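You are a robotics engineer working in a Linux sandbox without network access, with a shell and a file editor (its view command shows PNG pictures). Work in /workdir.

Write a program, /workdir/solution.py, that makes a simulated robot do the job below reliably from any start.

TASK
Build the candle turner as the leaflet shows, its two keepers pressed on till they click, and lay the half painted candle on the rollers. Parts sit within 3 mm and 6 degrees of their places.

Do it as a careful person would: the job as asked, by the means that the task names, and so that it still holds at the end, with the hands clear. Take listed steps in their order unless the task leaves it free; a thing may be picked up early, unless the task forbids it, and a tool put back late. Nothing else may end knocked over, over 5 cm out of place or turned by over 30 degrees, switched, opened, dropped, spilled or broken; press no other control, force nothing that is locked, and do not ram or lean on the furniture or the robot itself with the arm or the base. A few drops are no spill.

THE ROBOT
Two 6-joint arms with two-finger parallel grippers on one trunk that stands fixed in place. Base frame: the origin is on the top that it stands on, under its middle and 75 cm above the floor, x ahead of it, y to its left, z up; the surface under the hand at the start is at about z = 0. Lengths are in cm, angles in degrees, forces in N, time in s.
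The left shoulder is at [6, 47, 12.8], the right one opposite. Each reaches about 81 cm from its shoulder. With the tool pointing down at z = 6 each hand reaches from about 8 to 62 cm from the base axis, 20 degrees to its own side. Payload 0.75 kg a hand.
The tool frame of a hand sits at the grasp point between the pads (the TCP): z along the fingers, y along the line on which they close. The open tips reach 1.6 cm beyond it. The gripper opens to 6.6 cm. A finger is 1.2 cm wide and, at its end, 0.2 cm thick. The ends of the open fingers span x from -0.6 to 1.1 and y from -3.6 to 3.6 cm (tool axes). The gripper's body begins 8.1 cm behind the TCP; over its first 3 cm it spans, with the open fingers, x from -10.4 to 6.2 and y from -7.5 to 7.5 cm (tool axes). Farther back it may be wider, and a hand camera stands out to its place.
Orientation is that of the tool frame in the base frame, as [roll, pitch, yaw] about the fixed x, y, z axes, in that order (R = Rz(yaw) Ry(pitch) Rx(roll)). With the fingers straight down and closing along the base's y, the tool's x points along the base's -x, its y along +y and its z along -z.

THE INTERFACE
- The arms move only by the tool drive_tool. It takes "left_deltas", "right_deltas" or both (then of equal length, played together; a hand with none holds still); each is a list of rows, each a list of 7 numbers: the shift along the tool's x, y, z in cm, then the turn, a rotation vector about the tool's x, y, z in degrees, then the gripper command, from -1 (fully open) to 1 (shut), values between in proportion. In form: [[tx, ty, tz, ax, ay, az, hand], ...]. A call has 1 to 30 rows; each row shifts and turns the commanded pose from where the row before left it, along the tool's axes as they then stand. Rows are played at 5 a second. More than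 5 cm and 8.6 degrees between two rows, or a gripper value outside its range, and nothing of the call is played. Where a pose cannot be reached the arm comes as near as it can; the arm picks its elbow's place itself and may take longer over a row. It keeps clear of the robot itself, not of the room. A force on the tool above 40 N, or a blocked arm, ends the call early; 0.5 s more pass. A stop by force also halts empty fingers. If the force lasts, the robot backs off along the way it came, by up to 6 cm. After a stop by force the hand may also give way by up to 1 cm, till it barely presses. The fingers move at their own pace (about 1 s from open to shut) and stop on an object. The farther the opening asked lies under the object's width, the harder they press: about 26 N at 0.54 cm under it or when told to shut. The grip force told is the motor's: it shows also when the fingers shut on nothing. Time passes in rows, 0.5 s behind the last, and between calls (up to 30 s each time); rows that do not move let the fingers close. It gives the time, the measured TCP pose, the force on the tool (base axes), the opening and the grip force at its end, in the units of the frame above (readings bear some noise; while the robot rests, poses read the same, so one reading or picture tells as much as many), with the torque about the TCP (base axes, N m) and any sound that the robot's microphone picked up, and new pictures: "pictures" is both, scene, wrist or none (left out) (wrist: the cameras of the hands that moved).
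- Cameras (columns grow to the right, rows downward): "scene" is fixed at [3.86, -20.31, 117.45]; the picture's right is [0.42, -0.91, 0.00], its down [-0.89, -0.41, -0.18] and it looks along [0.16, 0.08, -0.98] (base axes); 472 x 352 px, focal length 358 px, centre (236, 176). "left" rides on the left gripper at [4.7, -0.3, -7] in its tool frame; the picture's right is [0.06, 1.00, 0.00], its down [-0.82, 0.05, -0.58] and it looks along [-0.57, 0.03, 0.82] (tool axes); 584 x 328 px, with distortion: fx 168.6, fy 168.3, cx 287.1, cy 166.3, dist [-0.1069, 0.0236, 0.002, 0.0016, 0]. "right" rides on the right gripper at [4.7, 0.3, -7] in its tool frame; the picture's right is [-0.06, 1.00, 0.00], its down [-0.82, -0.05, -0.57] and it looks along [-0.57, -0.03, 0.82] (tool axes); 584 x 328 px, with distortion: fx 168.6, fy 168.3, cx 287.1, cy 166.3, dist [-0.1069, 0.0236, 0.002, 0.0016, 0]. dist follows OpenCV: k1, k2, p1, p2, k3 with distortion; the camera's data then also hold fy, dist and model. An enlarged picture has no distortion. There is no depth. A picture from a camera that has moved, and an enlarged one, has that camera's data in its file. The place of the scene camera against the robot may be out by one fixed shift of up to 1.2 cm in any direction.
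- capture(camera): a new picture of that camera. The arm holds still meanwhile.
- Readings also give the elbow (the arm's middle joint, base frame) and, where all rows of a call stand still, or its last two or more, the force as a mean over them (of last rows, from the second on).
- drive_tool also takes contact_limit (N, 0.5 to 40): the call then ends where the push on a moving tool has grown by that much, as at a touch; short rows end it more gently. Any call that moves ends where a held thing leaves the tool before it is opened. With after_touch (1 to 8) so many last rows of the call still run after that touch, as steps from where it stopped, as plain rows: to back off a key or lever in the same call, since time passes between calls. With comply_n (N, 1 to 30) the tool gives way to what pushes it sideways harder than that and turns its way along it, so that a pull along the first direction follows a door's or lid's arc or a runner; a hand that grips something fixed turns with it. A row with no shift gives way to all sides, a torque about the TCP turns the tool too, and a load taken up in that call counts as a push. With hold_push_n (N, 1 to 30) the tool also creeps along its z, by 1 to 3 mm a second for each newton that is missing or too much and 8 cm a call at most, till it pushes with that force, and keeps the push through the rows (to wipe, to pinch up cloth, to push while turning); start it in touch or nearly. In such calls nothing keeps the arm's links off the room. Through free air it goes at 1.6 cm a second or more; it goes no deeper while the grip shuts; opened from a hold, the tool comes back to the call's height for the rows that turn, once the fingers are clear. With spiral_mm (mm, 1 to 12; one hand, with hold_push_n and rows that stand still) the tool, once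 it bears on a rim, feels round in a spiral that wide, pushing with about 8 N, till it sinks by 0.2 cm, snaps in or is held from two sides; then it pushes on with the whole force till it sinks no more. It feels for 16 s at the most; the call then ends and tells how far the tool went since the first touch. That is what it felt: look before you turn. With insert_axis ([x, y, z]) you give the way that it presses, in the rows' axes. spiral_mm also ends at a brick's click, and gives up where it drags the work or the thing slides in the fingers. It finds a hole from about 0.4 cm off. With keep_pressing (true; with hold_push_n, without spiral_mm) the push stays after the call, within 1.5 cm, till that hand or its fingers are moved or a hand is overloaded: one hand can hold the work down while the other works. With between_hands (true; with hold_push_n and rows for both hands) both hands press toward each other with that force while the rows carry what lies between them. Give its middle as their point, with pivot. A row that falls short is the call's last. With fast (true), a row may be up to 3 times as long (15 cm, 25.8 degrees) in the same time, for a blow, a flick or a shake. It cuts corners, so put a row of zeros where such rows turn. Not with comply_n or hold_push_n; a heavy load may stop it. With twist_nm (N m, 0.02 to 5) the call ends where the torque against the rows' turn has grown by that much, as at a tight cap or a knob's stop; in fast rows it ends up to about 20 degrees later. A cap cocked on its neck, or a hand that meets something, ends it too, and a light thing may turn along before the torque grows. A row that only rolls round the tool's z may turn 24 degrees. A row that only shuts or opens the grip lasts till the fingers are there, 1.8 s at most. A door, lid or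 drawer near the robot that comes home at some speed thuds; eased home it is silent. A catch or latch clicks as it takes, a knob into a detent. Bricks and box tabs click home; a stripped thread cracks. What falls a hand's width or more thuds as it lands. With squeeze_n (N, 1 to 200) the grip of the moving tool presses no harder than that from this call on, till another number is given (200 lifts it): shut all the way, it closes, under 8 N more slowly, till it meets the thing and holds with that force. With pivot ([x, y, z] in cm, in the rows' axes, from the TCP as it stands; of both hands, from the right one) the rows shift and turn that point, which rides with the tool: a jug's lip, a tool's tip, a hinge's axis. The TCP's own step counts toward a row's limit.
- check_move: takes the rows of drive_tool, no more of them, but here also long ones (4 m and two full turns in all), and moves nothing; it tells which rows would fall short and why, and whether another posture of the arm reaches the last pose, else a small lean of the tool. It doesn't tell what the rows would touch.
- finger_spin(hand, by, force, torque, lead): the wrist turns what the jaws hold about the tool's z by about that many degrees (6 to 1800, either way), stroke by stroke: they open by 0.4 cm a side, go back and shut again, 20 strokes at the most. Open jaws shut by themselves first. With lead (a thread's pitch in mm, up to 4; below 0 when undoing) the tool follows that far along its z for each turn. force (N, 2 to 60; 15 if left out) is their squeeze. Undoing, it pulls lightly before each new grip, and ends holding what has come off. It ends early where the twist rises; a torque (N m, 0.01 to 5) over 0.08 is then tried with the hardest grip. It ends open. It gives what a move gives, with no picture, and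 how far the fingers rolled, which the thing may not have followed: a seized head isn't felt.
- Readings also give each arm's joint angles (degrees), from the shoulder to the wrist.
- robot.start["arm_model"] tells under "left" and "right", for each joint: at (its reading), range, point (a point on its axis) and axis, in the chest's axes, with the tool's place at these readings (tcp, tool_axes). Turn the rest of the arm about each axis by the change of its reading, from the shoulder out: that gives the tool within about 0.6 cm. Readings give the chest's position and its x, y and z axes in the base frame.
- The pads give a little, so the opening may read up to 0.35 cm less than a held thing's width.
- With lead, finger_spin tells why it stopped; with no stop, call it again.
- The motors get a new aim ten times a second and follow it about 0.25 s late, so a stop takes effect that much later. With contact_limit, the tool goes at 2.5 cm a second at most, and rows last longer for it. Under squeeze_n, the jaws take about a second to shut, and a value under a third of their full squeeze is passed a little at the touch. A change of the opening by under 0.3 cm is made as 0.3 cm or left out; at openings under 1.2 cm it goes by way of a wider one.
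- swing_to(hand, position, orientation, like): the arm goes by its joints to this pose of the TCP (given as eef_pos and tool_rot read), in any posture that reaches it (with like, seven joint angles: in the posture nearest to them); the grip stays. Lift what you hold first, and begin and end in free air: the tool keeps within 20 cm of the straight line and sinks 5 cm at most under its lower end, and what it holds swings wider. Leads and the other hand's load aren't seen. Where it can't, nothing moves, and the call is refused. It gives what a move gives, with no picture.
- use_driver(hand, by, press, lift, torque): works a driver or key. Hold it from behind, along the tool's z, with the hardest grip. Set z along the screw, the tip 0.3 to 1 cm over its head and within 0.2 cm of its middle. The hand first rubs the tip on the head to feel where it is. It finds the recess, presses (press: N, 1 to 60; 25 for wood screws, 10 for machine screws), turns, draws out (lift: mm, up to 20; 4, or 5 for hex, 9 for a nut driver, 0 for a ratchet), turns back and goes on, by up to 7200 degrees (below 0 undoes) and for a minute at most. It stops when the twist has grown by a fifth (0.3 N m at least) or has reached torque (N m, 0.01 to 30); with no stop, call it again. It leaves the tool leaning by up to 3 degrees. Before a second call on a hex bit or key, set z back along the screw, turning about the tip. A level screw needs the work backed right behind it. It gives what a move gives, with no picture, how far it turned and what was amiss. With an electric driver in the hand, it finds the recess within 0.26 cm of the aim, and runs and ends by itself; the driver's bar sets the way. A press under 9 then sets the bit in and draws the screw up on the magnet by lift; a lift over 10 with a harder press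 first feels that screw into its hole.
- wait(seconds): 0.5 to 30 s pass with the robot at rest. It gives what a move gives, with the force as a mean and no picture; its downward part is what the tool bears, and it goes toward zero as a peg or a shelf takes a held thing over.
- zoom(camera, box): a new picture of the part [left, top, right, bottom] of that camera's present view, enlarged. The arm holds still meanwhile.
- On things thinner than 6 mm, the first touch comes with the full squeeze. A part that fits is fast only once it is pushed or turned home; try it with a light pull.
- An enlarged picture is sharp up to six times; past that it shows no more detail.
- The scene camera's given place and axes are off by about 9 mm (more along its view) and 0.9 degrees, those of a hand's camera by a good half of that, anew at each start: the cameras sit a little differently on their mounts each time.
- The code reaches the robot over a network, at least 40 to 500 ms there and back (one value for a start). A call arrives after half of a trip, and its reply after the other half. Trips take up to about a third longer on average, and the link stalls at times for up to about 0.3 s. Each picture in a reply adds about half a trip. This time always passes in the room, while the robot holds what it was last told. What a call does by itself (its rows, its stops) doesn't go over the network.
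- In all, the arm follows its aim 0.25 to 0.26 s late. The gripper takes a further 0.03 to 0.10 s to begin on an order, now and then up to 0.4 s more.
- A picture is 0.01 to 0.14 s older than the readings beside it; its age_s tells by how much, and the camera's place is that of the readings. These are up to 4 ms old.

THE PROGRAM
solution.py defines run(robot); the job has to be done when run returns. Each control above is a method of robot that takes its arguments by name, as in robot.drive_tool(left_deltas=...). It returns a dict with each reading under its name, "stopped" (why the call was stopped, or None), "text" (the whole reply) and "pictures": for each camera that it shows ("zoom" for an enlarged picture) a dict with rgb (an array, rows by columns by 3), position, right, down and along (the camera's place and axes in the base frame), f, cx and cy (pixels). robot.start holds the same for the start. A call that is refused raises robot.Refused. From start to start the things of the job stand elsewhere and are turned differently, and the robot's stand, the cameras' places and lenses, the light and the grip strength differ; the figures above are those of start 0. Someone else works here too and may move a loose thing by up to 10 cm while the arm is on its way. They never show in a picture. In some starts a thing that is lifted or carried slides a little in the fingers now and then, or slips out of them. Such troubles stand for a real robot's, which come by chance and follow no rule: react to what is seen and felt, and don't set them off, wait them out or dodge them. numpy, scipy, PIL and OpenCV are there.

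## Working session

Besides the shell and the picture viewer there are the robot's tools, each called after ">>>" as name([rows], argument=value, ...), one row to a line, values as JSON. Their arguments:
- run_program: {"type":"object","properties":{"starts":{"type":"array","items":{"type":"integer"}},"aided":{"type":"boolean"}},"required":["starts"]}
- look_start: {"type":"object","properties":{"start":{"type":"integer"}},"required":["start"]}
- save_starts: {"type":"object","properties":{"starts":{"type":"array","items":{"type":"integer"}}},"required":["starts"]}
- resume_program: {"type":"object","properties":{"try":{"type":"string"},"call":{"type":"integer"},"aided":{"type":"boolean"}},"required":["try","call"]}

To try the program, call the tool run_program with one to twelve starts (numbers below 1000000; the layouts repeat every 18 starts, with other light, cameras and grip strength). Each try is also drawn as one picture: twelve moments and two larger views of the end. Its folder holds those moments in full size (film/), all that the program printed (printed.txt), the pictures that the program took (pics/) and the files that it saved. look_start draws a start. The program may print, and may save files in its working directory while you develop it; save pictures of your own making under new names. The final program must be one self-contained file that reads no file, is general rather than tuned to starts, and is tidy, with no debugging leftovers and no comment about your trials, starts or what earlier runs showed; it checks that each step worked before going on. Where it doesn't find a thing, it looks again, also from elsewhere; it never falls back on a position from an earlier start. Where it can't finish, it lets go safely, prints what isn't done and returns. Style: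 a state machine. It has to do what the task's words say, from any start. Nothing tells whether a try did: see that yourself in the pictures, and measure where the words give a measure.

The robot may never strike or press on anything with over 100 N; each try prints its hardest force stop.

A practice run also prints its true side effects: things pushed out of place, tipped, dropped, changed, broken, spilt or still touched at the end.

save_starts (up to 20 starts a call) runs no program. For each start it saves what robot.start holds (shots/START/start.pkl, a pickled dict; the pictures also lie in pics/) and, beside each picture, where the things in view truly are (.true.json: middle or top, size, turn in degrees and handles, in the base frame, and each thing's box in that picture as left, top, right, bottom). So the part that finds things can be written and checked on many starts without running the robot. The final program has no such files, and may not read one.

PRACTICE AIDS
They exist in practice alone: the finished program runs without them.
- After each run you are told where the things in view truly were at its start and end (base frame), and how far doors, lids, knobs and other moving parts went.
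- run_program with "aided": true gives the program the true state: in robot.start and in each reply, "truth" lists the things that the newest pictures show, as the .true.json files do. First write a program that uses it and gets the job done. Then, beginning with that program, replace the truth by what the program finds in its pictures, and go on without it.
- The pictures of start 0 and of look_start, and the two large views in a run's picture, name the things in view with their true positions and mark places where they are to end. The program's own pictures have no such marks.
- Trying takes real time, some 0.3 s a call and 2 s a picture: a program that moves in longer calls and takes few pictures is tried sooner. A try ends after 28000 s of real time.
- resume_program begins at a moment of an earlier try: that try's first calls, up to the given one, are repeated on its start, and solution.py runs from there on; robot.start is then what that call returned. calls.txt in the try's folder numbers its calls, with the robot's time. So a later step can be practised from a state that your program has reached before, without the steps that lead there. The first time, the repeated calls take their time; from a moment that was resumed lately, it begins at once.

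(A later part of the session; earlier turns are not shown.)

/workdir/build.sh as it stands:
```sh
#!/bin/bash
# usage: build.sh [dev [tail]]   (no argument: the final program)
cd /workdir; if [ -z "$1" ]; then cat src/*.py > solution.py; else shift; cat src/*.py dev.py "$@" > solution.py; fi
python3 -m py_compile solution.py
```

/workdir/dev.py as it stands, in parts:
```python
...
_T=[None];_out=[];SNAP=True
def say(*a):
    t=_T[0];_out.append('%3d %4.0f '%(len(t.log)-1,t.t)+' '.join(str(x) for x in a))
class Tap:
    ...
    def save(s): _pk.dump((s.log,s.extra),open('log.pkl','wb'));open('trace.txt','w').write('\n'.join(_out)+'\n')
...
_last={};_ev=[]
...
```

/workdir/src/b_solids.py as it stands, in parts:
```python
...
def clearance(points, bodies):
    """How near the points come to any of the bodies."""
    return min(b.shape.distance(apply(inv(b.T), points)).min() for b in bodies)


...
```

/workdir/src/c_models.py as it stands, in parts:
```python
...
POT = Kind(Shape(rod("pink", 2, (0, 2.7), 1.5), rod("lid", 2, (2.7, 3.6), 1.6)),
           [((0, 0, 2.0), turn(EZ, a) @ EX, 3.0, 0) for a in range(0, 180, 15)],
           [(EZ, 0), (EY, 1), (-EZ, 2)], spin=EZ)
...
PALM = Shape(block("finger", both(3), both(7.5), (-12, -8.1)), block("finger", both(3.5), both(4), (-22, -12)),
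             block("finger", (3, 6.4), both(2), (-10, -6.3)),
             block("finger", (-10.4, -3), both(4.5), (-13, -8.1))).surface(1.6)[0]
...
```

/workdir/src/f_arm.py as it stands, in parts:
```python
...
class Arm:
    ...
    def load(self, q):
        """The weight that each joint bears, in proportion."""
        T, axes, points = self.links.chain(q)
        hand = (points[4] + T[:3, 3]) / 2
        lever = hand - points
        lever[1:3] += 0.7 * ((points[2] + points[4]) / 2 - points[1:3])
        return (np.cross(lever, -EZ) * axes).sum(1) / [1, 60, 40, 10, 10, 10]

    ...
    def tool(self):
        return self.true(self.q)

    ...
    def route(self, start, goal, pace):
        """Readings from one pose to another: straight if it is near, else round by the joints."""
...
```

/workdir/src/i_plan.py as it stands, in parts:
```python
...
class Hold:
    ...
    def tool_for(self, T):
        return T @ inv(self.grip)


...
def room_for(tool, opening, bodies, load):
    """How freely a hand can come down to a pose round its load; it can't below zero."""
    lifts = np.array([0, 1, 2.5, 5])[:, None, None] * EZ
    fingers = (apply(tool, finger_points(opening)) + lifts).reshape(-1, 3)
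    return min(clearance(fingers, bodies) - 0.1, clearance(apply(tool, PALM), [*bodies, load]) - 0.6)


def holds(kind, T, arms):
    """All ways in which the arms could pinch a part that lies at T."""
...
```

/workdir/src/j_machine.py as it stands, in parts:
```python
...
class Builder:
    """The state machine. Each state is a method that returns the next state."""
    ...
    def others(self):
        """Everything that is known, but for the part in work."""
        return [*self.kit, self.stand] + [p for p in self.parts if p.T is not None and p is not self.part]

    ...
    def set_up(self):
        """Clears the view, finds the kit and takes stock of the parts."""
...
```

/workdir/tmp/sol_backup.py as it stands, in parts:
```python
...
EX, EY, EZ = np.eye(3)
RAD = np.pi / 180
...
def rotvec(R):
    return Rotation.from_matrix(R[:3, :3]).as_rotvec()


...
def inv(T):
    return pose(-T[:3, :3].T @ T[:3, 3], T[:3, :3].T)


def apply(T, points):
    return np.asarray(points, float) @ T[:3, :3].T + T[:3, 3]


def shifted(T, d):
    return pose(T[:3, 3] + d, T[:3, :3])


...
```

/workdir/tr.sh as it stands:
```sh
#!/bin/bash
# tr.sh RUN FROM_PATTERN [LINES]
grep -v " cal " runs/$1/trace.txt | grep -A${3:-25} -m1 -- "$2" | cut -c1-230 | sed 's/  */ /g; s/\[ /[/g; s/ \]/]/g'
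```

>>> run_program(starts=[36,37,42,43,46,47,48,49,50,51,52,53], aided=true)

```text
start 36: the program ran to its end; ended at 330 s after 228 calls; force stops 0; side effects: none; picture: runs/019_start36/film.png
truly, at the start (base frame, cm): end post middle [38.0, 1.0, 4.4], turned -90.0 degrees; end post middle [38.0, -34.0, 4.4], turned -90.0 degrees; plain roller middle [29.0, 7.5, 3.0], turned -180.0 degrees; drive roller middle [23.0, 7.1, 3.0], turned 2.0 degrees; hand rest middle [12.1, -28.9, 1.5], turned -79.0 degrees; half painted candle middle [29.0, -41.1, 2.8], turned 0.0 degrees; lacquer pot middle [11.4, -6.9, 1.8], turned -60.0 degrees; axle keeper middle [32.5, 8.0, 1.7], turned -8.0 degrees; axle keeper middle [46.0, -47.0, 1.7], turned -15.0 degrees; tea towel middle [37.2, 45.0, 0.3], its own corners [[48.6, 61.7, 0.1], [48.1, 61.5, 0.3], [48.2, 60.9, 0.4], [48.2, 60.4, 0.6]], 26% lying open; turner base middle [33.0, -16.5, 2.6], turned -90.0 degrees; turner kit board middle [33.5, -16.5, 1.5], turned -90.0 degrees; turner leaflet middle [62.0, -16.5, 13.3], turned -90.0 degrees
truly, at the end (base frame, cm): end post middle [34.4, -8.0, 5.0], turned -90.0 degrees; end post middle [34.4, -25.0, 5.0], turned -90.0 degrees; plain roller middle [35.5, -16.4, 6.6], turned 180.0 degrees; drive roller middle [33.3, -17.5, 6.6], turned 0.0 degrees; hand rest middle [28.9, -14.1, 4.2], turned -90.0 degrees; half painted candle middle [34.4, -16.9, 8.2], turned 0.0 degrees; lacquer pot middle [28.9, -25.3, 3.3], turned -135.0 degrees; axle keeper middle [34.4, -8.0, 8.5], turned -90.0 degrees; axle keeper middle [34.4, -25.0, 8.5], turned -90.0 degrees; tea towel middle [37.2, 45.0, 0.3], its own corners [[48.6, 61.7, 0.1], [48.1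, 61.5, 0.3], [48.2, 60.9, 0.4], [48.2, 60.4, 0.6]], 26% lying open; turner base middle [32.9, -16.5, 2.6], turned -90.0 degrees; turner kit board middle [33.5, -16.5, 1.5], turned -90.0 degrees
retries ['right post:bring']

start 37: the program ran to its end; ended at 442 s after 285 calls; force stops 0; side effects: none; picture: runs/019_start37/film.png
truly, at the start (base frame, cm): end post middle [43.0, 6.0, 4.4], turned -90.0 degrees; end post middle [43.0, -29.0, 4.4], turned -90.0 degrees; plain roller middle [34.0, 12.5, 3.0], turned -180.0 degrees; drive roller middle [28.0, 12.1, 3.0], turned 2.0 degrees; hand rest middle [23.7, -17.4, 2.4], turned 14.0 degrees; half painted candle middle [34.0, -36.1, 2.8], turned 0.0 degrees; lacquer pot middle [17.6, -26.5, 1.5], turned -89.0 degrees; axle keeper middle [45.5, 16.5, 1.7], turned 151.0 degrees; axle keeper middle [48.8, -40.7, 1.7], turned 102.0 degrees; turner base middle [38.0, -11.5, 2.6], turned -90.0 degrees; turner kit board middle [38.5, -11.5, 1.5], turned -90.0 degrees; turner leaflet middle [67.0, -11.5, 13.3], turned -90.0 degrees
truly, at the end (base frame, cm): end post middle [39.5, -3.0, 5.0], turned 91.0 degrees; end post middle [39.5, -20.0, 5.0], turned -90.0 degrees; plain roller middle [40.6, -11.6, 6.6], turned 180.0 degrees; drive roller middle [38.4, -12.4, 6.6], turned 0.0 degrees; hand rest middle [34.1, -9.0, 4.2], turned 90.0 degrees; half painted candle middle [39.5, -11.9, 8.2], turned 0.0 degrees; lacquer pot middle [33.9, -20.2, 3.3], turned 27.0 degrees; axle keeper middle [39.5, -3.0, 8.5], turned -90.0 degrees; axle keeper middle [39.5, -20.0, 8.5], turned 89.0 degrees; tea towel middle [42.1, 50.0, 0.3], its own corners [[53.6, 66.7, 0.1], [53.1, 66.5, 0.3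], [53.2, 65.9, 0.4], [53.2, 65.4, 0.6]], 26% lying open
retries ['left keeper:bring']

start 42: the program ran to its end; ended at 429 s after 331 calls; force stops 0; side effects: none; picture: runs/019_start42/film.png
truly, at the start (base frame, cm): end post middle [38.0, 1.0, 4.4], turned -90.0 degrees; end post middle [38.0, -34.0, 4.4], turned -90.0 degrees; plain roller middle [29.0, 7.5, 3.0], turned -180.0 degrees; drive roller middle [22.9, 7.1, 3.0], turned 0.0 degrees; hand rest middle [11.4, -12.8, 2.0], turned -137.0 degrees; half painted candle middle [29.0, -41.1, 2.8], turned 0.0 degrees; lacquer pot middle [13.0, -34.7, 1.5], turned 104.0 degrees; axle keeper middle [32.7, 14.1, 1.7], turned -178.0 degrees; axle keeper middle [40.2, -44.1, 1.7], turned 125.0 degrees; tea towel middle [37.2, 45.0, 0.3], its own corners [[48.6, 61.7, 0.1], [48.1, 61.5, 0.3], [48.2, 60.9, 0.4], [48.2, 60.4, 0.6]], 26% lying open; turner base middle [33.0, -16.5, 2.6], turned -90.0 degrees; turner kit board middle [33.5, -16.5, 1.5], turned -90.0 degrees
truly, at the end (base frame, cm): end post middle [34.4, -8.0, 5.0], turned -90.0 degrees; end post middle [34.5, -25.0, 5.0], turned -90.0 degrees; plain roller middle [35.6, -16.5, 6.6], turned -180.0 degrees; drive roller middle [33.3, -17.4, 6.6], turned 0.0 degrees; hand rest middle [29.0, -14.0, 4.2], turned -90.0 degrees; half painted candle middle [29.0, -41.1, 2.8], turned 0.0 degrees; lacquer pot middle [13.0, -34.7, 1.5], turned 104.0 degrees; axle keeper middle [34.4, -8.0, 8.5], turned -90.0 degrees; axle keeper middle [34.5, -25.0, 8.5], turned 90.0 degrees; tea towel middle [37.2, 45.0, 0.3], its own corners [[48.6, 61.7, 0.1], [48.1, 61.5, 0.3], [48.2, 60.9, 0.4], [48.2, 60.4, 0.6]], 26% lying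 open; turner base middle [33.0, -16.5, 2.6], turned -90.0 degrees; turner kit board middle [33.5, -16.5, 1.5], turned -90.0 degrees
Not done: lacquer pot
Not done: candle
retries ['lacquer pot:approach', 'lacquer pot:find', 'lacquer pot:approach', 'lacquer pot:find', 'lacquer pot:approach', 'lacquer pot:find', 'lacquer pot:approach', 'lacquer pot:find', 'lacquer pot:approach', 'lacquer pot:find', 'lacquer pot:approach', 'lacquer pot:find', 'lacquer pot:approach', 'lacquer pot:find', 'lacquer pot:approach', 'lacquer pot:find']

start 43: the program ran to its end; ended at 474 s after 301 calls; force stops 0; side effects: none; picture: runs/019_start43/film.png
truly, at the start (base frame, cm): end post middle [43.0, 6.0, 4.4], turned -90.0 degrees; end post middle [43.0, -29.0, 4.4], turned -90.0 degrees; plain roller middle [34.1, 12.5, 3.0], turned 180.0 degrees; drive roller middle [28.0, 12.1, 3.0], turned 2.0 degrees; hand rest middle [13.9, -12.9, 1.5], turned 107.0 degrees; half painted candle middle [33.9, -36.1, 2.8], turned 0.0 degrees; lacquer pot middle [22.4, -31.1, 2.7], turned -66.0 degrees; axle keeper middle [49.3, 20.3, 1.7], turned -123.0 degrees; axle keeper middle [51.2, -34.8, 1.7], turned -63.0 degrees; turner base middle [38.0, -11.5, 2.6], turned -90.0 degrees; turner kit board middle [38.5, -11.5, 1.5], turned -90.0 degrees; lantern kit board middle [57.5, -11.5, 66.2], turned -90.0 degrees; turner leaflet middle [67.0, -11.5, 13.3], turned -90.0 degrees
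truly, at the end (base frame, cm): end post middle [39.4, -3.1, 5.0], turned 90.0 degrees; end post middle [39.4, -20.1, 5.0], turned -90.0 degrees; plain roller middle [40.5, -11.5, 6.6], turned -180.0 degrees; drive roller middle [38.3, -12.4, 6.6], turned 0.0 degrees; hand rest middle [33.9, -9.1, 4.2], turned 90.0 degrees; half painted candle middle [39.4, -11.9, 8.2], turned 0.0 degrees; lacquer pot middle [33.9, -20.4, 3.3], turned -95.0 degrees; axle keeper middle [39.4, -3.1, 8.5], turned -90.0 degrees; axle keeper middle [39.4, -20.1, 8.5], turned -90.0 degrees; tea towel middle [42.2, 50.0, 0.3], its own corners [[53.6, 66.7, 0.1], [53.1, 66.5, 0.3], [53.2, 65.8, 0.4], [53.2, 65.4, 0.6]], 26% lying open
retries ['right post:bring', 'left post:bring', 'left keeper:find', 'hand rest:find']

start 46: the program ran to its end; ended at 395 s after 258 calls; force stops 0; side effects: none; picture: runs/019_start46/film.png
truly, at the start (base frame, cm): end post middle [43.0, 6.0, 4.4], turned -90.0 degrees; end post middle [43.0, -29.0, 4.4], turned -90.0 degrees; plain roller middle [34.1, 12.5, 3.0], turned 180.0 degrees; drive roller middle [28.0, 12.1, 3.0], turned 2.0 degrees; hand rest middle [17.5, 4.2, 2.1], turned -20.0 degrees; half painted candle middle [33.9, -36.1, 2.8], turned 0.0 degrees; lacquer pot middle [23.9, -19.7, 2.7], turned -84.0 degrees; axle keeper middle [40.5, 22.7, 1.7], turned -96.0 degrees; axle keeper middle [40.7, -40.8, 1.7], turned -17.0 degrees; turner base middle [38.0, -11.5, 2.6], turned -90.0 degrees; turner kit board middle [38.5, -11.5, 1.5], turned -90.0 degrees; turner leaflet middle [67.0, -11.5, 13.3], turned -90.0 degrees
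truly, at the end (base frame, cm): end post middle [39.5, -3.0, 5.0], turned 90.0 degrees; end post middle [39.5, -20.0, 5.0], turned -90.0 degrees; plain roller middle [40.6, -11.7, 6.6], turned 180.0 degrees; drive roller middle [38.3, -12.4, 6.6], turned 0.0 degrees; hand rest middle [34.0, -8.9, 4.2], turned -90.0 degrees; half painted candle middle [39.5, -11.8, 8.2], turned 0.0 degrees; lacquer pot middle [34.0, -20.4, 3.3], turned -127.0 degrees; axle keeper middle [39.5, -3.0, 8.5], turned -90.0 degrees; axle keeper middle [39.5, -20.0, 8.5], turned -90.0 degrees; tea towel middle [42.2, 50.0, 0.3], its own corners [[53.6, 66.7, 0.1], [53.1, 66.5, 0.3], [53.2, 65.8, 0.4], [53.2, 65.4, 0.6]], 26% lying open
retries []

start 47: the program ran to its end; ended at 537 s after 263 calls; force stops 0; side effects: none; picture: runs/019_start47/film.png
truly, at the start (base frame, cm): end post middle [43.0, 6.0, 4.4], turned -90.0 degrees; end post middle [43.0, -29.0, 4.4], turned -90.0 degrees; plain roller middle [34.0, 12.5, 3.0], turned -180.0 degrees; drive roller middle [28.0, 12.1, 3.0], turned 2.0 degrees; hand rest middle [21.7, -8.9, 2.4], turned -100.0 degrees; half painted candle middle [34.0, -36.1, 2.8], turned 0.0 degrees; lacquer pot middle [33.5, -26.2, 2.7], turned 90.0 degrees; axle keeper middle [39.3, 13.0, 1.7], turned 18.0 degrees; axle keeper middle [48.8, -40.2, 1.7], turned 28.0 degrees; turner base middle [38.0, -11.5, 2.6], turned -90.0 degrees; turner kit board middle [38.5, -11.5, 1.5], turned -90.0 degrees; turner leaflet middle [67.0, -11.5, 13.3], turned -90.0 degrees
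truly, at the end (base frame, cm): end post middle [39.5, -3.0, 5.0], turned -90.0 degrees; end post middle [39.5, -20.0, 5.0], turned -90.0 degrees; plain roller middle [40.6, -11.6, 6.6], turned 180.0 degrees; drive roller middle [38.4, -12.3, 6.6], turned 0.0 degrees; hand rest middle [34.0, -8.9, 4.2], turned -90.0 degrees; half painted candle middle [39.5, -11.7, 8.2], turned 0.0 degrees; lacquer pot middle [34.1, -20.3, 3.3], turned 62.0 degrees; axle keeper middle [39.5, -3.0, 8.5], turned -90.0 degrees; axle keeper middle [39.5, -20.0, 8.5], turned 90.0 degrees; tea towel middle [42.1, 50.0, 0.3], its own corners [[53.6, 66.7, 0.1], [53.1, 66.5, 0.3], [53.2, 65.9, 0.4], [53.2, 65.4, 0.6]], 26% lying open
retries []

start 48: the program ran to its end; ended at 493 s after 365 calls; force stops 0; side effects: none; picture: runs/019_start48/film.png
truly, at the start (base frame, cm): end post middle [43.0, 6.0, 4.4], turned -90.0 degrees; end post middle [43.0, -29.0, 4.4], turned -90.0 degrees; plain roller middle [34.0, 12.5, 3.0], turned -180.0 degrees; drive roller middle [28.0, 12.1, 3.0], turned 2.0 degrees; hand rest middle [17.2, -10.6, 1.5], turned -84.0 degrees; half painted candle middle [34.0, -36.1, 2.8], turned 0.0 degrees; lacquer pot middle [17.5, -36.7, 1.5], turned -95.0 degrees; axle keeper middle [49.4, 16.2, 1.7], turned -136.0 degrees; axle keeper middle [50.3, -39.9, 1.7], turned 159.0 degrees; tea towel middle [42.1, 50.0, 0.3], its own corners [[53.6, 66.7, 0.1], [53.1, 66.5, 0.3], [53.2, 65.9, 0.4], [53.2, 65.4, 0.6]], 26% lying open; turner base middle [38.0, -11.5, 2.6], turned -90.0 degrees; turner kit board middle [38.5, -11.5, 1.5], turned -90.0 degrees
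truly, at the end (base frame, cm): end post middle [39.5, -3.0, 5.0], turned 90.0 degrees; end post middle [39.5, -20.0, 5.0], turned -90.0 degrees; plain roller middle [40.6, -11.5, 6.6], turned -180.0 degrees; drive roller middle [38.4, -12.5, 6.6], turned 0.0 degrees; hand rest middle [34.0, -8.9, 4.2], turned -90.0 degrees; half painted candle middle [34.0, -36.1, 2.8], turned 0.0 degrees; lacquer pot middle [17.5, -36.7, 1.5], turned -95.0 degrees; axle keeper middle [39.5, -3.0, 8.5], turned -90.0 degrees; axle keeper middle [39.5, -20.0, 8.5], turned 90.0 degrees; tea towel middle [42.1, 50.0, 0.3], its own corners [[53.6, 66.7, 0.1], [53.1, 66.5, 0.3], [53.2, 65.9, 0.4], [53.2, 65.4, 0.6]], 26% lying open
Not done: lacquer pot
Not done: candle
retries ['lacquer pot:approach', 'lacquer pot:find', 'lacquer pot:approach', 'lacquer pot:find', 'lacquer pot:approach', 'lacquer pot:find', 'lacquer pot:approach', 'lacquer pot:find', 'lacquer pot:approach', 'lacquer pot:find', 'lacquer pot:approach', 'lacquer pot:find', 'lacquer pot:approach', 'lacquer pot:find', 'lacquer pot:approach', 'lacquer pot:find']

start 49: the program ran to its end; ended at 438 s after 250 calls; force stops 0; side effects: none; picture: runs/019_start49/film.png
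truly, at the start (base frame, cm): end post middle [43.0, 1.0, 4.4], turned -90.0 degrees; end post middle [43.0, -34.0, 4.4], turned -90.0 degrees; plain roller middle [34.0, 7.5, 3.0], turned -180.0 degrees; drive roller middle [28.0, 7.1, 3.0], turned 2.0 degrees; hand rest middle [15.7, -0.6, 1.5], turned 50.0 degrees; half painted candle middle [34.0, -41.1, 2.8], turned 0.0 degrees; lacquer pot middle [30.0, -40.6, 2.7], turned 178.0 degrees; axle keeper middle [44.1, 18.0, 1.7], turned -176.0 degrees; axle keeper middle [47.5, -42.7, 1.7], turned -103.0 degrees; tea towel middle [42.2, 45.0, 0.3], its own corners [[53.6, 61.7, 0.1], [53.1, 61.5, 0.3], [53.2, 60.9, 0.4], [53.2, 60.4, 0.6]], 26% lying open; turner base middle [38.0, -16.5, 2.6], turned -90.0 degrees; turner kit board middle [38.5, -16.5, 1.5], turned -90.0 degrees
truly, at the end (base frame, cm): end post middle [39.5, -8.0, 5.0], turned -90.0 degrees; end post middle [39.4, -25.0, 5.0], turned -90.0 degrees; plain roller middle [40.6, -16.4, 6.6], turned 180.0 degrees; drive roller middle [38.4, -17.3, 6.6], turned 0.0 degrees; hand rest middle [34.0, -13.9, 4.2], turned 90.0 degrees; half painted candle middle [39.5, -16.7, 8.2], turned 0.0 degrees; lacquer pot middle [33.9, -25.3, 3.3], turned 179.0 degrees; axle keeper middle [39.5, -8.0, 8.5], turned 90.0 degrees; axle keeper middle [39.4, -25.0, 8.5], turned -90.0 degrees; tea towel middle [42.2, 45.0, 0.3], its own corners [[53.6, 61.7, 0.1], [53.1, 61.5, 0.3], [53.2, 60.9, 0.4], [53.2, 60.4, 0.6]], 26% lying open; turner base middle [38.0, -16.5, 2.6], turned -90.0 degrees
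retries ['left post:bring']

start 50: the program ran to its end; ended at 371 s after 252 calls; force stops 0; side effects: none; picture: runs/019_start50/film.png
truly, at the start (base frame, cm): end post middle [38.0, 6.0, 4.4], turned -90.0 degrees; end post middle [38.0, -29.0, 4.4], turned -90.0 degrees; plain roller middle [29.0, 12.5, 3.0], turned -180.0 degrees; drive roller middle [23.0, 12.1, 3.0], turned 2.0 degrees; hand rest middle [18.3, -17.2, 2.4], turned -8.0 degrees; half painted candle middle [29.0, -36.1, 2.8], turned 0.0 degrees; lacquer pot middle [19.4, -28.2, 2.7], turned -72.0 degrees; axle keeper middle [40.3, 17.2, 1.7], turned -26.0 degrees; axle keeper middle [34.0, -44.6, 1.7], turned 177.0 degrees; tea towel middle [37.1, 50.0, 0.3], its own corners [[48.6, 66.7, 0.1], [48.1, 66.5, 0.3], [48.2, 65.9, 0.4], [48.2, 65.4, 0.6]], 26% lying open
truly, at the end (base frame, cm): end post middle [34.6, -2.9, 5.0], turned -90.0 degrees; end post middle [34.5, -19.9, 5.0], turned -90.0 degrees; plain roller middle [35.6, -11.3, 6.6], turned 0.0 degrees; drive roller middle [33.4, -12.3, 6.6], turned 0.0 degrees; hand rest middle [29.1, -8.9, 4.2], turned 90.0 degrees; half painted candle middle [34.5, -11.8, 8.2], turned 0.0 degrees; lacquer pot middle [28.9, -20.2, 3.3], turned -123.0 degrees; axle keeper middle [34.6, -2.9, 8.5], turned -90.0 degrees; axle keeper middle [34.5, -19.9, 8.5], turned 90.0 degrees; tea towel middle [37.1, 50.0, 0.3], its own corners [[48.6, 66.7, 0.1], [48.1, 66.5, 0.3], [48.2, 65.9, 0.4], [48.2, 65.4, 0.6]], 26% lying open
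retries ['left post:bring']

start 51: the program ran to its end; ended at 454 s after 284 calls; force stops 0; side effects: none; picture: runs/019_start51/film.png
truly, at the start (base frame, cm): end post middle [43.0, 6.0, 4.4], turned -90.0 degrees; end post middle [43.0, -29.0, 4.4], turned -90.0 degrees; plain roller middle [34.1, 12.5, 3.0], turned 180.0 degrees; drive roller middle [28.1, 12.1, 3.0], turned 180.0 degrees; hand rest middle [19.9, -11.9, 2.2], turned -132.0 degrees; half painted candle middle [33.9, -36.1, 2.8], turned 0.0 degrees; lacquer pot middle [10.7, -19.5, 1.8], turned 88.0 degrees; axle keeper middle [42.4, 18.4, 1.7], turned 41.0 degrees; axle keeper middle [51.0, -35.0, 1.7], turned 130.0 degrees; turner base middle [38.0, -11.5, 2.6], turned -90.0 degrees; turner kit board middle [38.5, -11.5, 1.5], turned -90.0 degrees; turner leaflet middle [67.0, -11.5, 13.3], turned -90.0 degrees
truly, at the end (base frame, cm): end post middle [39.5, -3.1, 5.0], turned 90.0 degrees; end post middle [39.4, -20.0, 5.0], turned -90.0 degrees; plain roller middle [40.6, -11.5, 6.6], turned 180.0 degrees; drive roller middle [38.3, -12.5, 6.6], turned 0.0 degrees; hand rest middle [33.9, -9.0, 4.2], turned -90.0 degrees; half painted candle middle [39.5, -11.6, 8.2], turned 0.0 degrees; lacquer pot middle [33.9, -20.3, 3.3], turned 28.0 degrees; axle keeper middle [39.5, -3.1, 8.5], turned -90.0 degrees; axle keeper middle [39.4, -20.0, 8.5], turned 90.0 degrees; tea towel middle [42.2, 50.0, 0.3], its own corners [[53.6, 66.7, 0.1], [53.1, 66.5, 0.3], [53.2, 65.8, 0.4], [53.2, 65.4, 0.6]], 26% lying open
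retries ['right keeper:prepare', 'candle:find', 'candle:bring']

start 52: the program ran to its end; ended at 507 s after 331 calls; force stops 0; side effects: none; picture: runs/019_start52/film.png
truly, at the start (base frame, cm): end post middle [43.0, 6.0, 4.4], turned -90.0 degrees; end post middle [43.0, -29.0, 4.4], turned -90.0 degrees; plain roller middle [34.0, 12.5, 3.0], turned -180.0 degrees; drive roller middle [28.0, 12.1, 3.0], turned 2.0 degrees; hand rest middle [21.8, -10.1, 2.4], turned 177.0 degrees; half painted candle middle [34.0, -36.1, 2.8], turned 0.0 degrees; lacquer pot middle [24.1, -41.2, 2.7], turned 141.0 degrees; axle keeper middle [40.2, 17.8, 1.7], turned 150.0 degrees; axle keeper middle [41.6, -45.5, 1.7], turned 1.0 degrees; tea towel middle [42.1, 50.0, 0.3], its own corners [[53.6, 66.7, 0.1], [53.1, 66.5, 0.3], [53.2, 65.9, 0.4], [53.2, 65.4, 0.6]], 26% lying open; turner base middle [38.0, -11.5, 2.6], turned -90.0 degrees; turner kit board middle [38.5, -11.5, 1.5], turned -90.0 degrees
truly, at the end (base frame, cm): end post middle [39.5, -3.1, 5.0], turned 90.0 degrees; end post middle [39.5, -20.1, 5.0], turned -90.0 degrees; plain roller middle [40.6, -11.5, 6.6], turned -180.0 degrees; drive roller middle [38.4, -12.4, 6.6], turned -180.0 degrees; hand rest middle [34.0, -9.1, 4.2], turned -90.0 degrees; half painted candle middle [39.5, -11.8, 8.2], turned 0.0 degrees; lacquer pot middle [34.0, -20.4, 3.3], turned 140.0 degrees; axle keeper middle [39.5, -3.1, 8.5], turned 90.0 degrees; axle keeper middle [39.5, -20.1, 8.5], turned -90.0 degrees; tea towel middle [42.1, 50.0, 0.3], its own corners [[53.6, 66.7, 0.1], [53.1, 66.5, 0.3], [53.2, 65.9, 0.4], [53.2, 65.4, 0.6]], 26% lying open
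retries ['left post:bring', 'left post:bring', 'left post:bring', 'left post:put_back', 'left keeper:find']

start 53: the program ran to its end; ended at 381 s after 252 calls; force stops 0; side effects: none; picture: runs/019_start53/film.png
truly, at the start (base frame, cm): end post middle [38.0, 1.0, 4.4], turned -90.0 degrees; end post middle [38.0, -34.0, 4.4], turned -90.0 degrees; plain roller middle [29.0, 7.5, 3.0], turned -180.0 degrees; drive roller middle [23.0, 7.1, 3.0], turned 2.0 degrees; hand rest middle [13.2, -9.5, 2.0], turned -59.0 degrees; half painted candle middle [29.0, -41.1, 2.8], turned 0.0 degrees; lacquer pot middle [17.6, -32.1, 2.7], turned 88.0 degrees; axle keeper middle [36.4, 15.2, 1.7], turned 169.0 degrees; axle keeper middle [47.4, -42.6, 1.7], turned 135.0 degrees; tea towel middle [37.2, 45.0, 0.3], its own corners [[48.6, 61.7, 0.1], [48.1, 61.5, 0.3], [48.2, 60.9, 0.4], [48.2, 60.4, 0.6]], 26% lying open; turner base middle [33.0, -16.5, 2.6], turned -90.0 degrees; turner kit board middle [33.5, -16.5, 1.5], turned -90.0 degrees; turner leaflet middle [62.0, -16.5, 13.3], turned -90.0 degrees
truly, at the end (base frame, cm): end post middle [34.5, -25.0, 5.0], turned -90.0 degrees; end post middle [34.5, -8.0, 5.0], turned -90.0 degrees; plain roller middle [35.6, -16.5, 6.6], turned 180.0 degrees; drive roller middle [33.4, -17.3, 6.6], turned 0.0 degrees; hand rest middle [29.0, -13.9, 4.2], turned -90.0 degrees; half painted candle middle [34.5, -16.9, 8.2], turned 0.0 degrees; lacquer pot middle [29.0, -25.2, 3.3], turned 55.0 degrees; axle keeper middle [34.5, -8.0, 8.5], turned 90.0 degrees; axle keeper middle [34.5, -25.0, 8.5], turned 89.0 degrees; tea towel middle [37.2, 45.0, 0.3], its own corners [[48.6,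 61.7, 0.1], [48.1, 61.5, 0.3], [48.2, 60.9, 0.4], [48.2, 60.4, 0.6]], 26% lying open; turner base middle [33.0, -16.5, 2.6], turned -90.0 degrees; turner kit board middle [33.5, -16.5, 1.5], turned -90.0 degrees
retries ['right post:prepare', 'left post:find']
```

```bash
cd /workdir; ./tr.sh 019_start42 "== prepare lacq" 30; echo; ./tr.sh 019_start48 "== prepare lacq" 22
```

```text
195 290 == prepare lacquer pot 
195 290 plan right [-18.25 -18.15 1.49] r[-66. -68. 73.] tilt 47 w3.0 open 4.8 [8. -28. 0.9] r[0. 0. 30.]
195 290 == approach lacquer pot 
196 297 move r [-20.8 -18.1 9.7] [0.1 -0.11 -0.04] [-0.5 0. 0.1] w6.59 [-2. 6. -2.]
197 297 refine 0.82 [-0.04 0.02 -0.01] [0. -0.3 0.4] [-18.28 -18.12 1.49] r[-66. -69. 73.] ERR [-0.08 -0. 0.09] z[0.4 -0.2] tilt 88
198 299 ! right hand out of reach, approached as far as the arm can: row 1 (row 1: the arm would meet the robot's body; short by 0.5 cm and 1.0 degrees)
198 299 move r [-20.8 -18.1 9.8] [0.17 -0.19 4.53] [-0.3 0. -0.5] w4.81 [-0. 0. 3.]
199 299 refine 0.81 [0.01 -0.01 -0.] [0. -0.1 0.1] [-18.28 -18.12 1.49] r[-66. -69. 73.] ERR [-0.07 -0.01 0.08] z[0.4 -0.2] tilt 88
200 300 ! right hand out of reach, approached as far as the arm can: row 1 (row 1: the arm would meet the robot's body; short by 0.3 cm and 1.0 degrees)
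200 300 move r [-20.8 -18.1 9.8] [0.18 -0.2 7.04] [-0.3 0.1 -0.5] w4.81 [-1. 1. 2.]
200 300 == grasp lacquer pot 
201 301 move r [-20.8 -18.2 10.6] [0.01 -0.08 -0.13] [-0.5 -0. 0.5] w4.81 [0. 0. -6.]
203 303 move r [-20.8 -18.3 13.1] [-0.02 -0.08 -0.04] [-0.3 0. -0.1] w6.59 [0. -1. -6.]
203 303 == approach lacquer pot 
204 304 move r [-21. -18. 9.8] [-0.03 -0.06 0.06] [-0.3 -0.2 -0.] w6.59 [-1. 1. 4.]
205 304 refine 0.83 [-0.02 -0. 0.] [-0. 0.1 0.1] [-18.3 -18.12 1.49] r[-66. -69. 73.] ERR [-0.09 -0.01 0.09] z[0.4 -0.2] tilt 88
206 306 ! right hand out of reach, approached as far as the arm can: row 2 (row 2: the arm would meet the robot's body; short by 0.8 cm and 0.0 degrees)
206 306 move r [-20.9 -18.1 9.7] [0.06 -0.1 4.43] [-0.3 -0.2 0.1] w4.81 [-2. 3. 2.]
207 306 refine 0.82 [0.02 0.01 0.] [0. -0.1 -0.] [-18.27 -18.11 1.49] r[-66. -69. 73.] ERR [-0.07 -0. 0.09] z[0.4 -0.2] tilt 88
208 307 ! right hand out of reach, approached as far as the arm can: row 1 (row 1: the arm would meet the robot's body; short by 0.4 cm and 0.0 degrees)
208 307 move r [-20.9 -18. 9.6] [0.02 -0.1 6.9] [-0.1 -0.1 0.] w4.81 [-1. 1. 3.]
208 307 == grasp lacquer pot 
209 308 move r [-20.9 -18.2 10.5] [0.06 -0.14 -0.14] [-0.3 -0.4 -0.1] w4.81 [0. -0. -6.]
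211 311 move r [-20.9 -18.2 13.1] [-0.05 -0.05 0.07] [-0.2 -0. -0.1] w6.59 [1. 1. -6.]
211 311 == find lacquer pot 
212 311 search -> [-18.41 -18.14 1.47] r[-64. -67. 74.]
212 311 == prepare lacquer pot 
212 311 plan right [-18.41 -18.14 1.47] r[-64. -67. 74.] tilt 47 w3.0 open 4.8 [8. -28. 0.9] r[0. 0. 45.]
212 311 == approach lacquer pot 
213 313 move r [-21. -18. 9.8] [0.06 -0.04 0.03] [-0.3 -0.3 -0.1] w6.59 [-1. 2. 3.]
214 313 refine 0.84 [0.13 0.01 -0.04] [0.1 -2. 0.4] [-18.28 -18.12 1.49] r[-66. -69. 73.] ERR [-0.07 -0.01 0.09] z[0.4 -0.2] tilt 88

213 324 == prepare lacquer pot 
213 324 plan right [-18.71 -25.47 1.49] r[-70. -62. 66.] tilt 40 w3.0 open 4.2 [-10. -34. 0.9] r[0. 0. 30.]
213 324 == approach lacquer pot 
214 331 move r [-21.1 -24.9 15.9] [0.09 -0.03 0.14] [-0.1 -0.1 -0.1] w6.60 [2. 6. 0.]
215 333 move r [-21.2 -24.9 9.7] [-0.01 0.02 -0.06] [0.3 0.1 -0.1] w6.60 [-1. 0. 4.]
216 333 refine 0.86 [-0.06 0.05 0.02] [0.1 1.2 0.9] [-18.77 -25.4 1.48] r[-69. -62. 67.] ERR [-0.06 -0.02 0.11] z[0.4 -0.2] tilt 88
217 334 ! right hand out of reach, approached as far as the arm can: row 3 (row 3: the arm would meet the robot's body; short by 0.6 cm and 0.0 degrees)
217 334 move r [-21.2 -24.9 8.1] [-0.02 -0.06 2.75] [-0.1 -0.7 -0.9] w4.20 [-2. 1. 4.]
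218 334 refine 0.92 [0.02 -0. -0.01] [-0. -0.3 -0.2] [-18.75 -25.41 1.47] r[-69. -62. 67.] ERR [-0.04 -0.02 0.1] z[0.4 -0.2] tilt 88
219 336 ! right hand out of reach, approached as far as the arm can: row 3 (row 3: the arm would meet the robot's body; short by 0.6 cm and 0.0 degrees)
219 336 move r [-21.1 -25.1 7.6] [0.06 -0.25 4.78] [-0. -0.5 -0.8] w4.20 [-1. -1. 5.]
219 336 == grasp lacquer pot 
220 337 move r [-21. -25.4 8.3] [0.14 -0.3 -0.31] [-0.8 0. -0.1] w4.20 [0. 0. -7.]
222 339 move r [-21. -25.3 10.9] [0.03 0.04 0.02] [-0.4 -0. 0.] w6.60 [1. 1. -6.]
222 339 == approach lacquer pot 
223 340 move r [-21.2 -24.7 15.8] [0.03 0.1 -0.05] [0.1 -0. 0.] w6.60 [1. -1. -3.]
224 342 move r [-21.3 -24.9 9.9] [-0.16 -0.02 0.06] [-0.1 0.1 -0.2] w6.60 [-1. 0. 4.]
225 342 refine 0.86 [-0.02 -0.02 0.01] [0. 0.3 0.2] [-18.77 -25.42 1.48] r[-69. -62. 67.] ERR [-0.05 -0.04 0.11] z[0.4 -0.2] tilt 88
226 344 ! right hand out of reach, approached as far as the arm can: row 3 (row 3: the arm would meet the robot's body; short by 0.4 cm and 0.0 degrees)
226 344 move r [-21.3 -24.9 8.1] [-0.15 -0.03 2.73] [-0.4 0. -0.3] w4.20 [-1. 1. 4.]
227 344 refine 0.91 [0.01 -0.01 -0.01] [-0. -0.3 -0.2] [-18.76 -25.44 1.47] r[-69. -62. 67.] ERR [-0.04 -0.05 0.1] z[0.4 -0.2] tilt 88
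228 345 ! right hand out of reach, approached as far as the arm can: row 2 (row 2: the arm would meet the robot's body; short by 0.4 cm and 0.0 degrees)
228 345 move r [-21.2 -25.2 7.7] [-0.05 -0.32 4.84] [-0.4 -0. -0.2] w4.20 [-0. 1. 6.]
```

```bash
cd /workdir && ls runs/019_start42/film; python3 - <<'E'
import pickle
log=pickle.load(open('runs/019_start42/log.pkl','rb'))[0]
print(log[198][2]['text'])
log=pickle.load(open('runs/019_start48/log.pkl','rb'))[0]
print(log[219][2]['text'])
import glob
for f in glob.glob('runs/00*/log.pkl'):
    try: log=pickle.load(open(f,'rb'))[0]
    except Exception as e: continue
    for l in log:
        if isinstance(l,tuple) and l[0]=='check_move': print(f,l[2]);break
E
grep -l check_move exp*.py; grep -h -i -A3 check_move runs/00[0-5]*/printed.txt | head -20
```

```text
00_0s.png
01_41s.png
02_57s.png
03_84s.png
04_111s.png
05_131s.png
06_166s.png
07_196s.png
08_246s.png
09_306s.png
10_360s.png
11_429s.png
time_s: 298.6
left_eef_pos: [25.25, 52.06, 25.56]
left_tool_rot: [-179.9, -2.3, -179.9]
left_contact_force: [0.4, 0.3, 1.1]
left_ft_torque: [0.02, 0.01, 0.01]
left_gripper_width: 6.59
left_finger_force: 0.1
left_joint angles: [-14.2, -28.5, 0.0, 111.8, -0.5, 99.0, -14.3]
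left_elbow: [-2.81, 44.8, 41.99]
right_eef_pos: [12.39, -35.59, 9.62]
right_tool_rot: [-157.9, 42.6, -164.0]
right_contact_force: [-0.5, 0.1, 2.8]
right_ft_torque: [-0.12, -0.06, -0.11]
right_gripper_width: 4.81
right_finger_force: 0.0
right_joint angles: [116.9, -21.9, 0.0, 152.7, -33.1, 85.6, 123.2]
right_elbow: [8.6, -52.1, 42.9]
right hand out of reach, approached as far as the arm can: row 1 (row 1: the arm would meet the robot's body; short by 0.5 cm and 1.0 degrees)
right joints allow a turn about the tool's z of: [0.0, -60.0]
chest position: [0.02, -0.0, 12.8]
chest axes: [[1.0, 0.0, 0.0], [0.0, 1.0, 0.0], [0.0, 0.0, 1.0]]
time_s: 335.5
left_eef_pos: [24.37, 52.26, 24.6]
left_tool_rot: [179.1, -3.7, -179.0]
left_contact_force: [-0.2, 0.2, 0.8]
left_ft_torque: [0.0, 0.0, 0.01]
left_gripper_width: 6.6
left_finger_force: 0.1
left_joint angles: [-14.2, -29.5, 0.0, 114.3, -1.7, 98.6, -13.5]
left_elbow: [-3.31, 44.61, 41.79]
right_eef_pos: [17.62, -37.26, 7.8]
right_tool_rot: [-163.4, 37.2, 180.0]
right_contact_force: [-1.4, -0.6, 4.9]
right_ft_torque: [-0.2, 0.0, -0.18]
right_gripper_width: 4.2
right_finger_force: 0.0
right_joint angles: [89.7, -25.3, 0.0, 155.6, -37.1, 73.8, 113.7]
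right_elbow: [5.99, -54.41, 42.5]
right hand out of reach, approached as far as the arm can: row 3 (row 3: the arm would meet the robot's body; short by 0.6 cm and 0.0 degrees)
right joints allow a turn about the tool's z of: [0.0, -70.0]
chest position: [0.02, 0.0, 12.81]
chest axes: [[1.0, 0.0, 0.0], [0.0, 1.0, 0.0], [0.0, 0.0, 1.0]]
exp2.py
```

View /workdir/runs/019_start42/film.png

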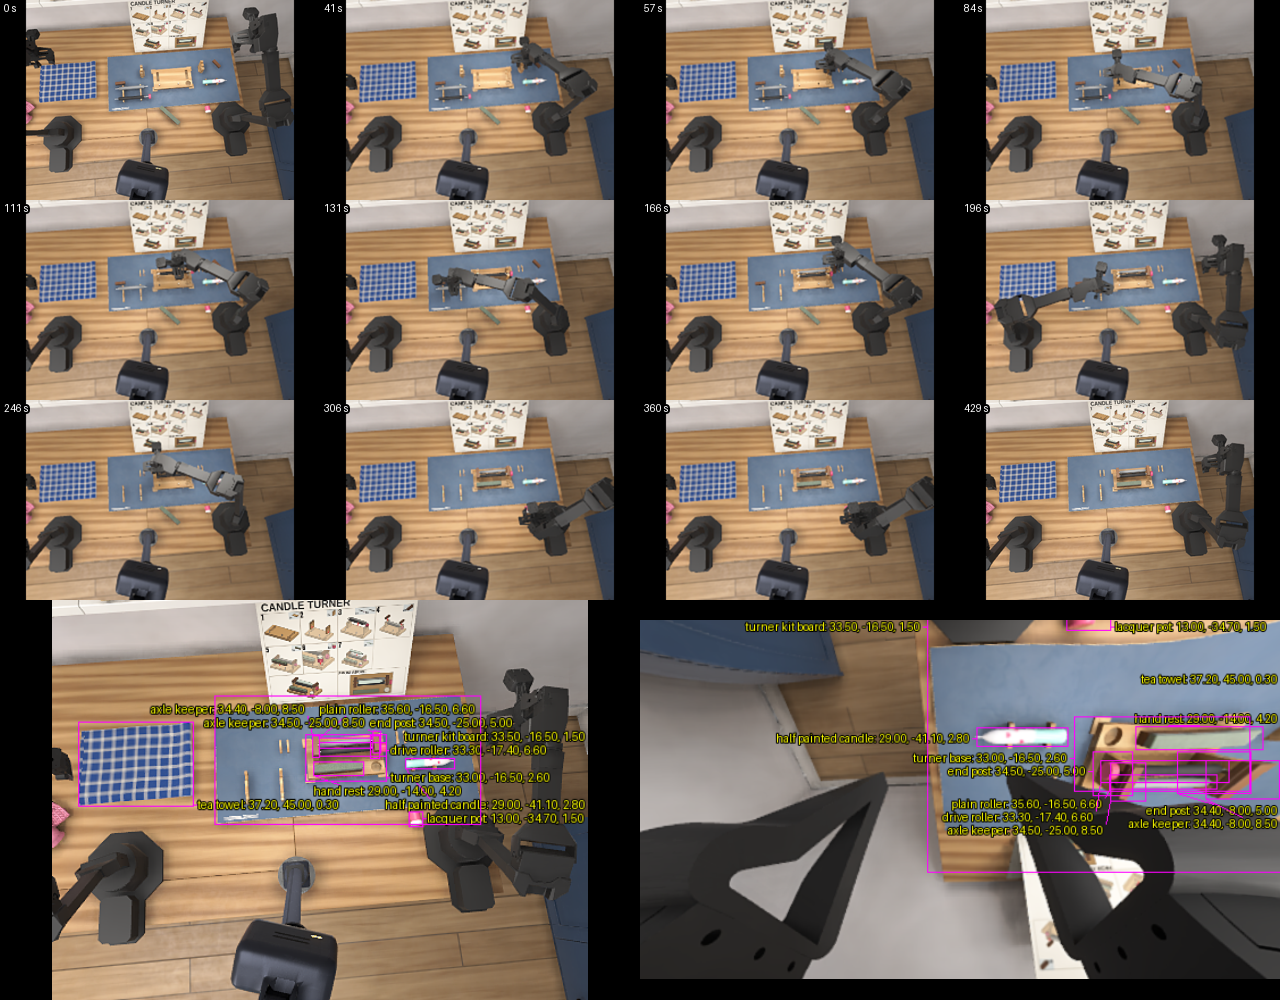

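```bash
cd /workdir && cat > tmp/tail_cm.py <<'E'

def run(robot):
    t=_T[0]=Tap(robot);b=_last['b']=Builder(t);b.set_up();arm=b.arms['right']
    pot=b.parts[7];n=0
    hs=list(holds(POT,pot.T,[arm]))
    res=[]
    for h in hs:
        T=h.tool_for(pot.T);a=shifted(T,12*EZ)
        rows=[];aim=arm.aim
        for q in arm.route(arm.tool,a,8)+arm.route(a,T,8):
            G=arm.links.tool(q);s=inv(aim)@G;aim=G;rows.append([*map(float,s[:3,3]),*map(float,rotvec(s)/RAD),-1.0])
        t0=_time.time();r=robot.check_move(right_deltas=rows)
        if n<1: print(r)
        n+=1
        res.append((aim,r['text']))
        say(len(rows),'cost %.1f'%h.cost,T[:3,2].round(2),T[:3,0].round(2),'room %.1f'%room_for(T,4.2,b.others(),pot) if 0 else '%.1f'%clearance(apply(T,PALM),[b.stand]),'%.1fs'%(_time.time()-t0),r['text'][:400].replace('\n',' | '))
    t.extra=res;t.save()
E
sed -i 's/^           \[((0, 0, 2.0), turn(EZ, a) @ EX, 3.0, 0) for a in range(0, 180, 15)\],/           [((0, 0, 2.0), turn(EZ, a) @ EX, 3.0, 0) for a in range(0, 180, 15)] + [((0, 0, 1.8), EZ, 3.6, 1)],/' src/c_models.py; grep -n -A2 "^POT" src/c_models.py; ./build.sh dev tmp/tail_cm.py
```

```text
121:POT = Kind(Shape(rod("pink", 2, (0, 2.7), 1.5), rod("lid", 2, (2.7, 3.6), 1.6)),
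122-           [((0, 0, 2.0), turn(EZ, a) @ EX, 3.0, 0) for a in range(0, 180, 15)] + [((0, 0, 1.8), EZ, 3.6, 1)],
123-           [(EZ, 0), (EY, 1), (-EZ, 2)], spin=EZ)
```

>>> run_program(starts=[42], aided=true)

```text
start 42: the program ran to its end; ended at 35 s after 124 calls; force stops 0; side effects: none; picture: runs/020_start42/film.png
truly, at the start (base frame, cm): end post middle [38.0, 1.0, 4.4], turned -90.0 degrees; end post middle [38.0, -34.0, 4.4], turned -90.0 degrees; plain roller middle [29.0, 7.5, 3.0], turned -180.0 degrees; drive roller middle [22.9, 7.1, 3.0], turned 0.0 degrees; hand rest middle [11.4, -12.8, 2.0], turned -137.0 degrees; half painted candle middle [29.0, -41.1, 2.8], turned 0.0 degrees; lacquer pot middle [13.0, -34.7, 1.5], turned 104.0 degrees; axle keeper middle [32.7, 14.1, 1.7], turned -178.0 degrees; axle keeper middle [40.2, -44.1, 1.7], turned 125.0 degrees; tea towel middle [37.2, 45.0, 0.3], its own corners [[48.6, 61.7, 0.1], [48.1, 61.5, 0.3], [48.2, 60.9, 0.4], [48.2, 60.4, 0.6]], 26% lying open; turner base middle [33.0, -16.5, 2.6], turned -90.0 degrees; turner kit board middle [33.5, -16.5, 1.5], turned -90.0 degrees
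truly, at the end (base frame, cm): end post middle [38.0, 1.0, 4.4], turned -90.0 degrees; end post middle [38.0, -34.0, 4.4], turned -90.0 degrees; plain roller middle [29.0, 7.5, 3.0], turned -180.0 degrees; drive roller middle [22.9, 7.1, 3.0], turned 0.0 degrees; hand rest middle [11.4, -12.8, 2.0], turned -137.0 degrees; half painted candle middle [29.0, -41.1, 2.8], turned 0.0 degrees; lacquer pot middle [13.0, -34.7, 1.5], turned 104.0 degrees; axle keeper middle [32.7, 14.1, 1.7], turned -178.0 degrees; axle keeper middle [40.2, -44.1, 1.7], turned 125.0 degrees; tea towel middle [37.2, 45.0, 0.3], its own corners [[48.6, 61.7, 0.1], [48.1, 61.5, 0.3], [48.2, 60.9, 0.4], [48.2, 60.4, 0.6]], 26% lying open; turner base middle [33.0, -16.5, 2.6], turned -90.0 degrees; turner kit board middle [33.5, -16.5, 1.5], turned -90.0 degrees
{'stopped': None, 'text': 'every row is in reach', 'every row is in reach': '', 'truth': [{'name': 'end post', 'centre': [38.0, 1.0, 4.4], 'size': [1.4, 5.6, 6.9], 'yaw': -90.0, 'tilt': 0, 'foot_top_z': [0.9, 7.8]}, {'name': 'end post', 'centre': [38.0, -34.0, 4.4], 'size': [1.4, 5.6, 6.9], 'yaw': -90.0, 'tilt': 0, 'foot_top_z': [0.9, 7.8]}, {'name': 'plain roller', 'centre': [29.0, 7.5, 3.0], 'size': [1.8, 1.8, 18.8], 'yaw': -180.0, 'tilt': 90, 'foot_top_z': [2.1, 4.0]}, {'name': 'drive roller', 'centre': [22.9, 7.1, 3.0], 'size': [2.8, 2.8, 20.6], 'yaw': 0.0, 'tilt': 90, 'foot_top_z': [1.5, 4.5]}, {'name': 'hand rest', 'centre': [11.4, -12.8, 2.0], 'size': [14.0, 2.2, 3.0], 'yaw': -137.0, 'tilt': 5, 'foot_top_z': [0.0, 4.0]}, {'name': 'half painted candle', 'centre': [29.0, -41.1, 2.8], 'size': [2.2, 2.2, 14.2], 'yaw': 0.0, 'tilt': 90, 'foot_top_z': [1.6, 4.0]}, {'name': 'lacquer pot', 'centre': [13.0, -34.7, 1.5], 'size': [3.2, 3.2,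 3.6], 'yaw': 104.0, 'tilt': 88, 'foot_top_z': [-0.4, 3.5]}, {'name': 'axle keeper', 'centre': [32.7, 14.1, 1.7], 'size': [1.6, 5.8, 1.6], 'yaw': -178.0, 'tilt': 0, 'foot_top_z': [0.9, 2.5]}, {'name': 'axle keeper', 'centre': [40.2, -44.1, 1.7], 'size': [1.6, 5.8, 1.6], 'yaw': 125.0, 'tilt': 0, 'foot_top_z': [0.9, 2.5]}, {'name': 'tea towel', 'centre': [37.2, 45.0, 0.3], 'corners': [[25.4, 61.2, 0.1], [25.4, 28.5, 0.1], [48.2, 28.6, 0.2], [48.6, 61.7, 0.1]], 'top_z': 1.6, 'own_corners': [[48.6, 61.7, 0.1], [48.1, 61.5, 0.3], [48.2, 60.9, 0.4], [48.2, 60.4, 0.6]], 'lies_open': 0.26}, {'name': 'turner base', 'centre': [33.0, -16.5, 2.6], 'size': [22.4, 12.0, 3.4], 'yaw': -90.0, 'tilt': 0, 'foot_top_z': [0.9, 4.3]}, {'name': 'turner kit board', 'centre': [33.5, -16.5, 1.5], 'size': [76.0, 34.0, 2.9], 'yaw': -90.0, 'tilt': 0, 'foot_top_z': [0.0, 2.9]}], 'pictures': {}}
```

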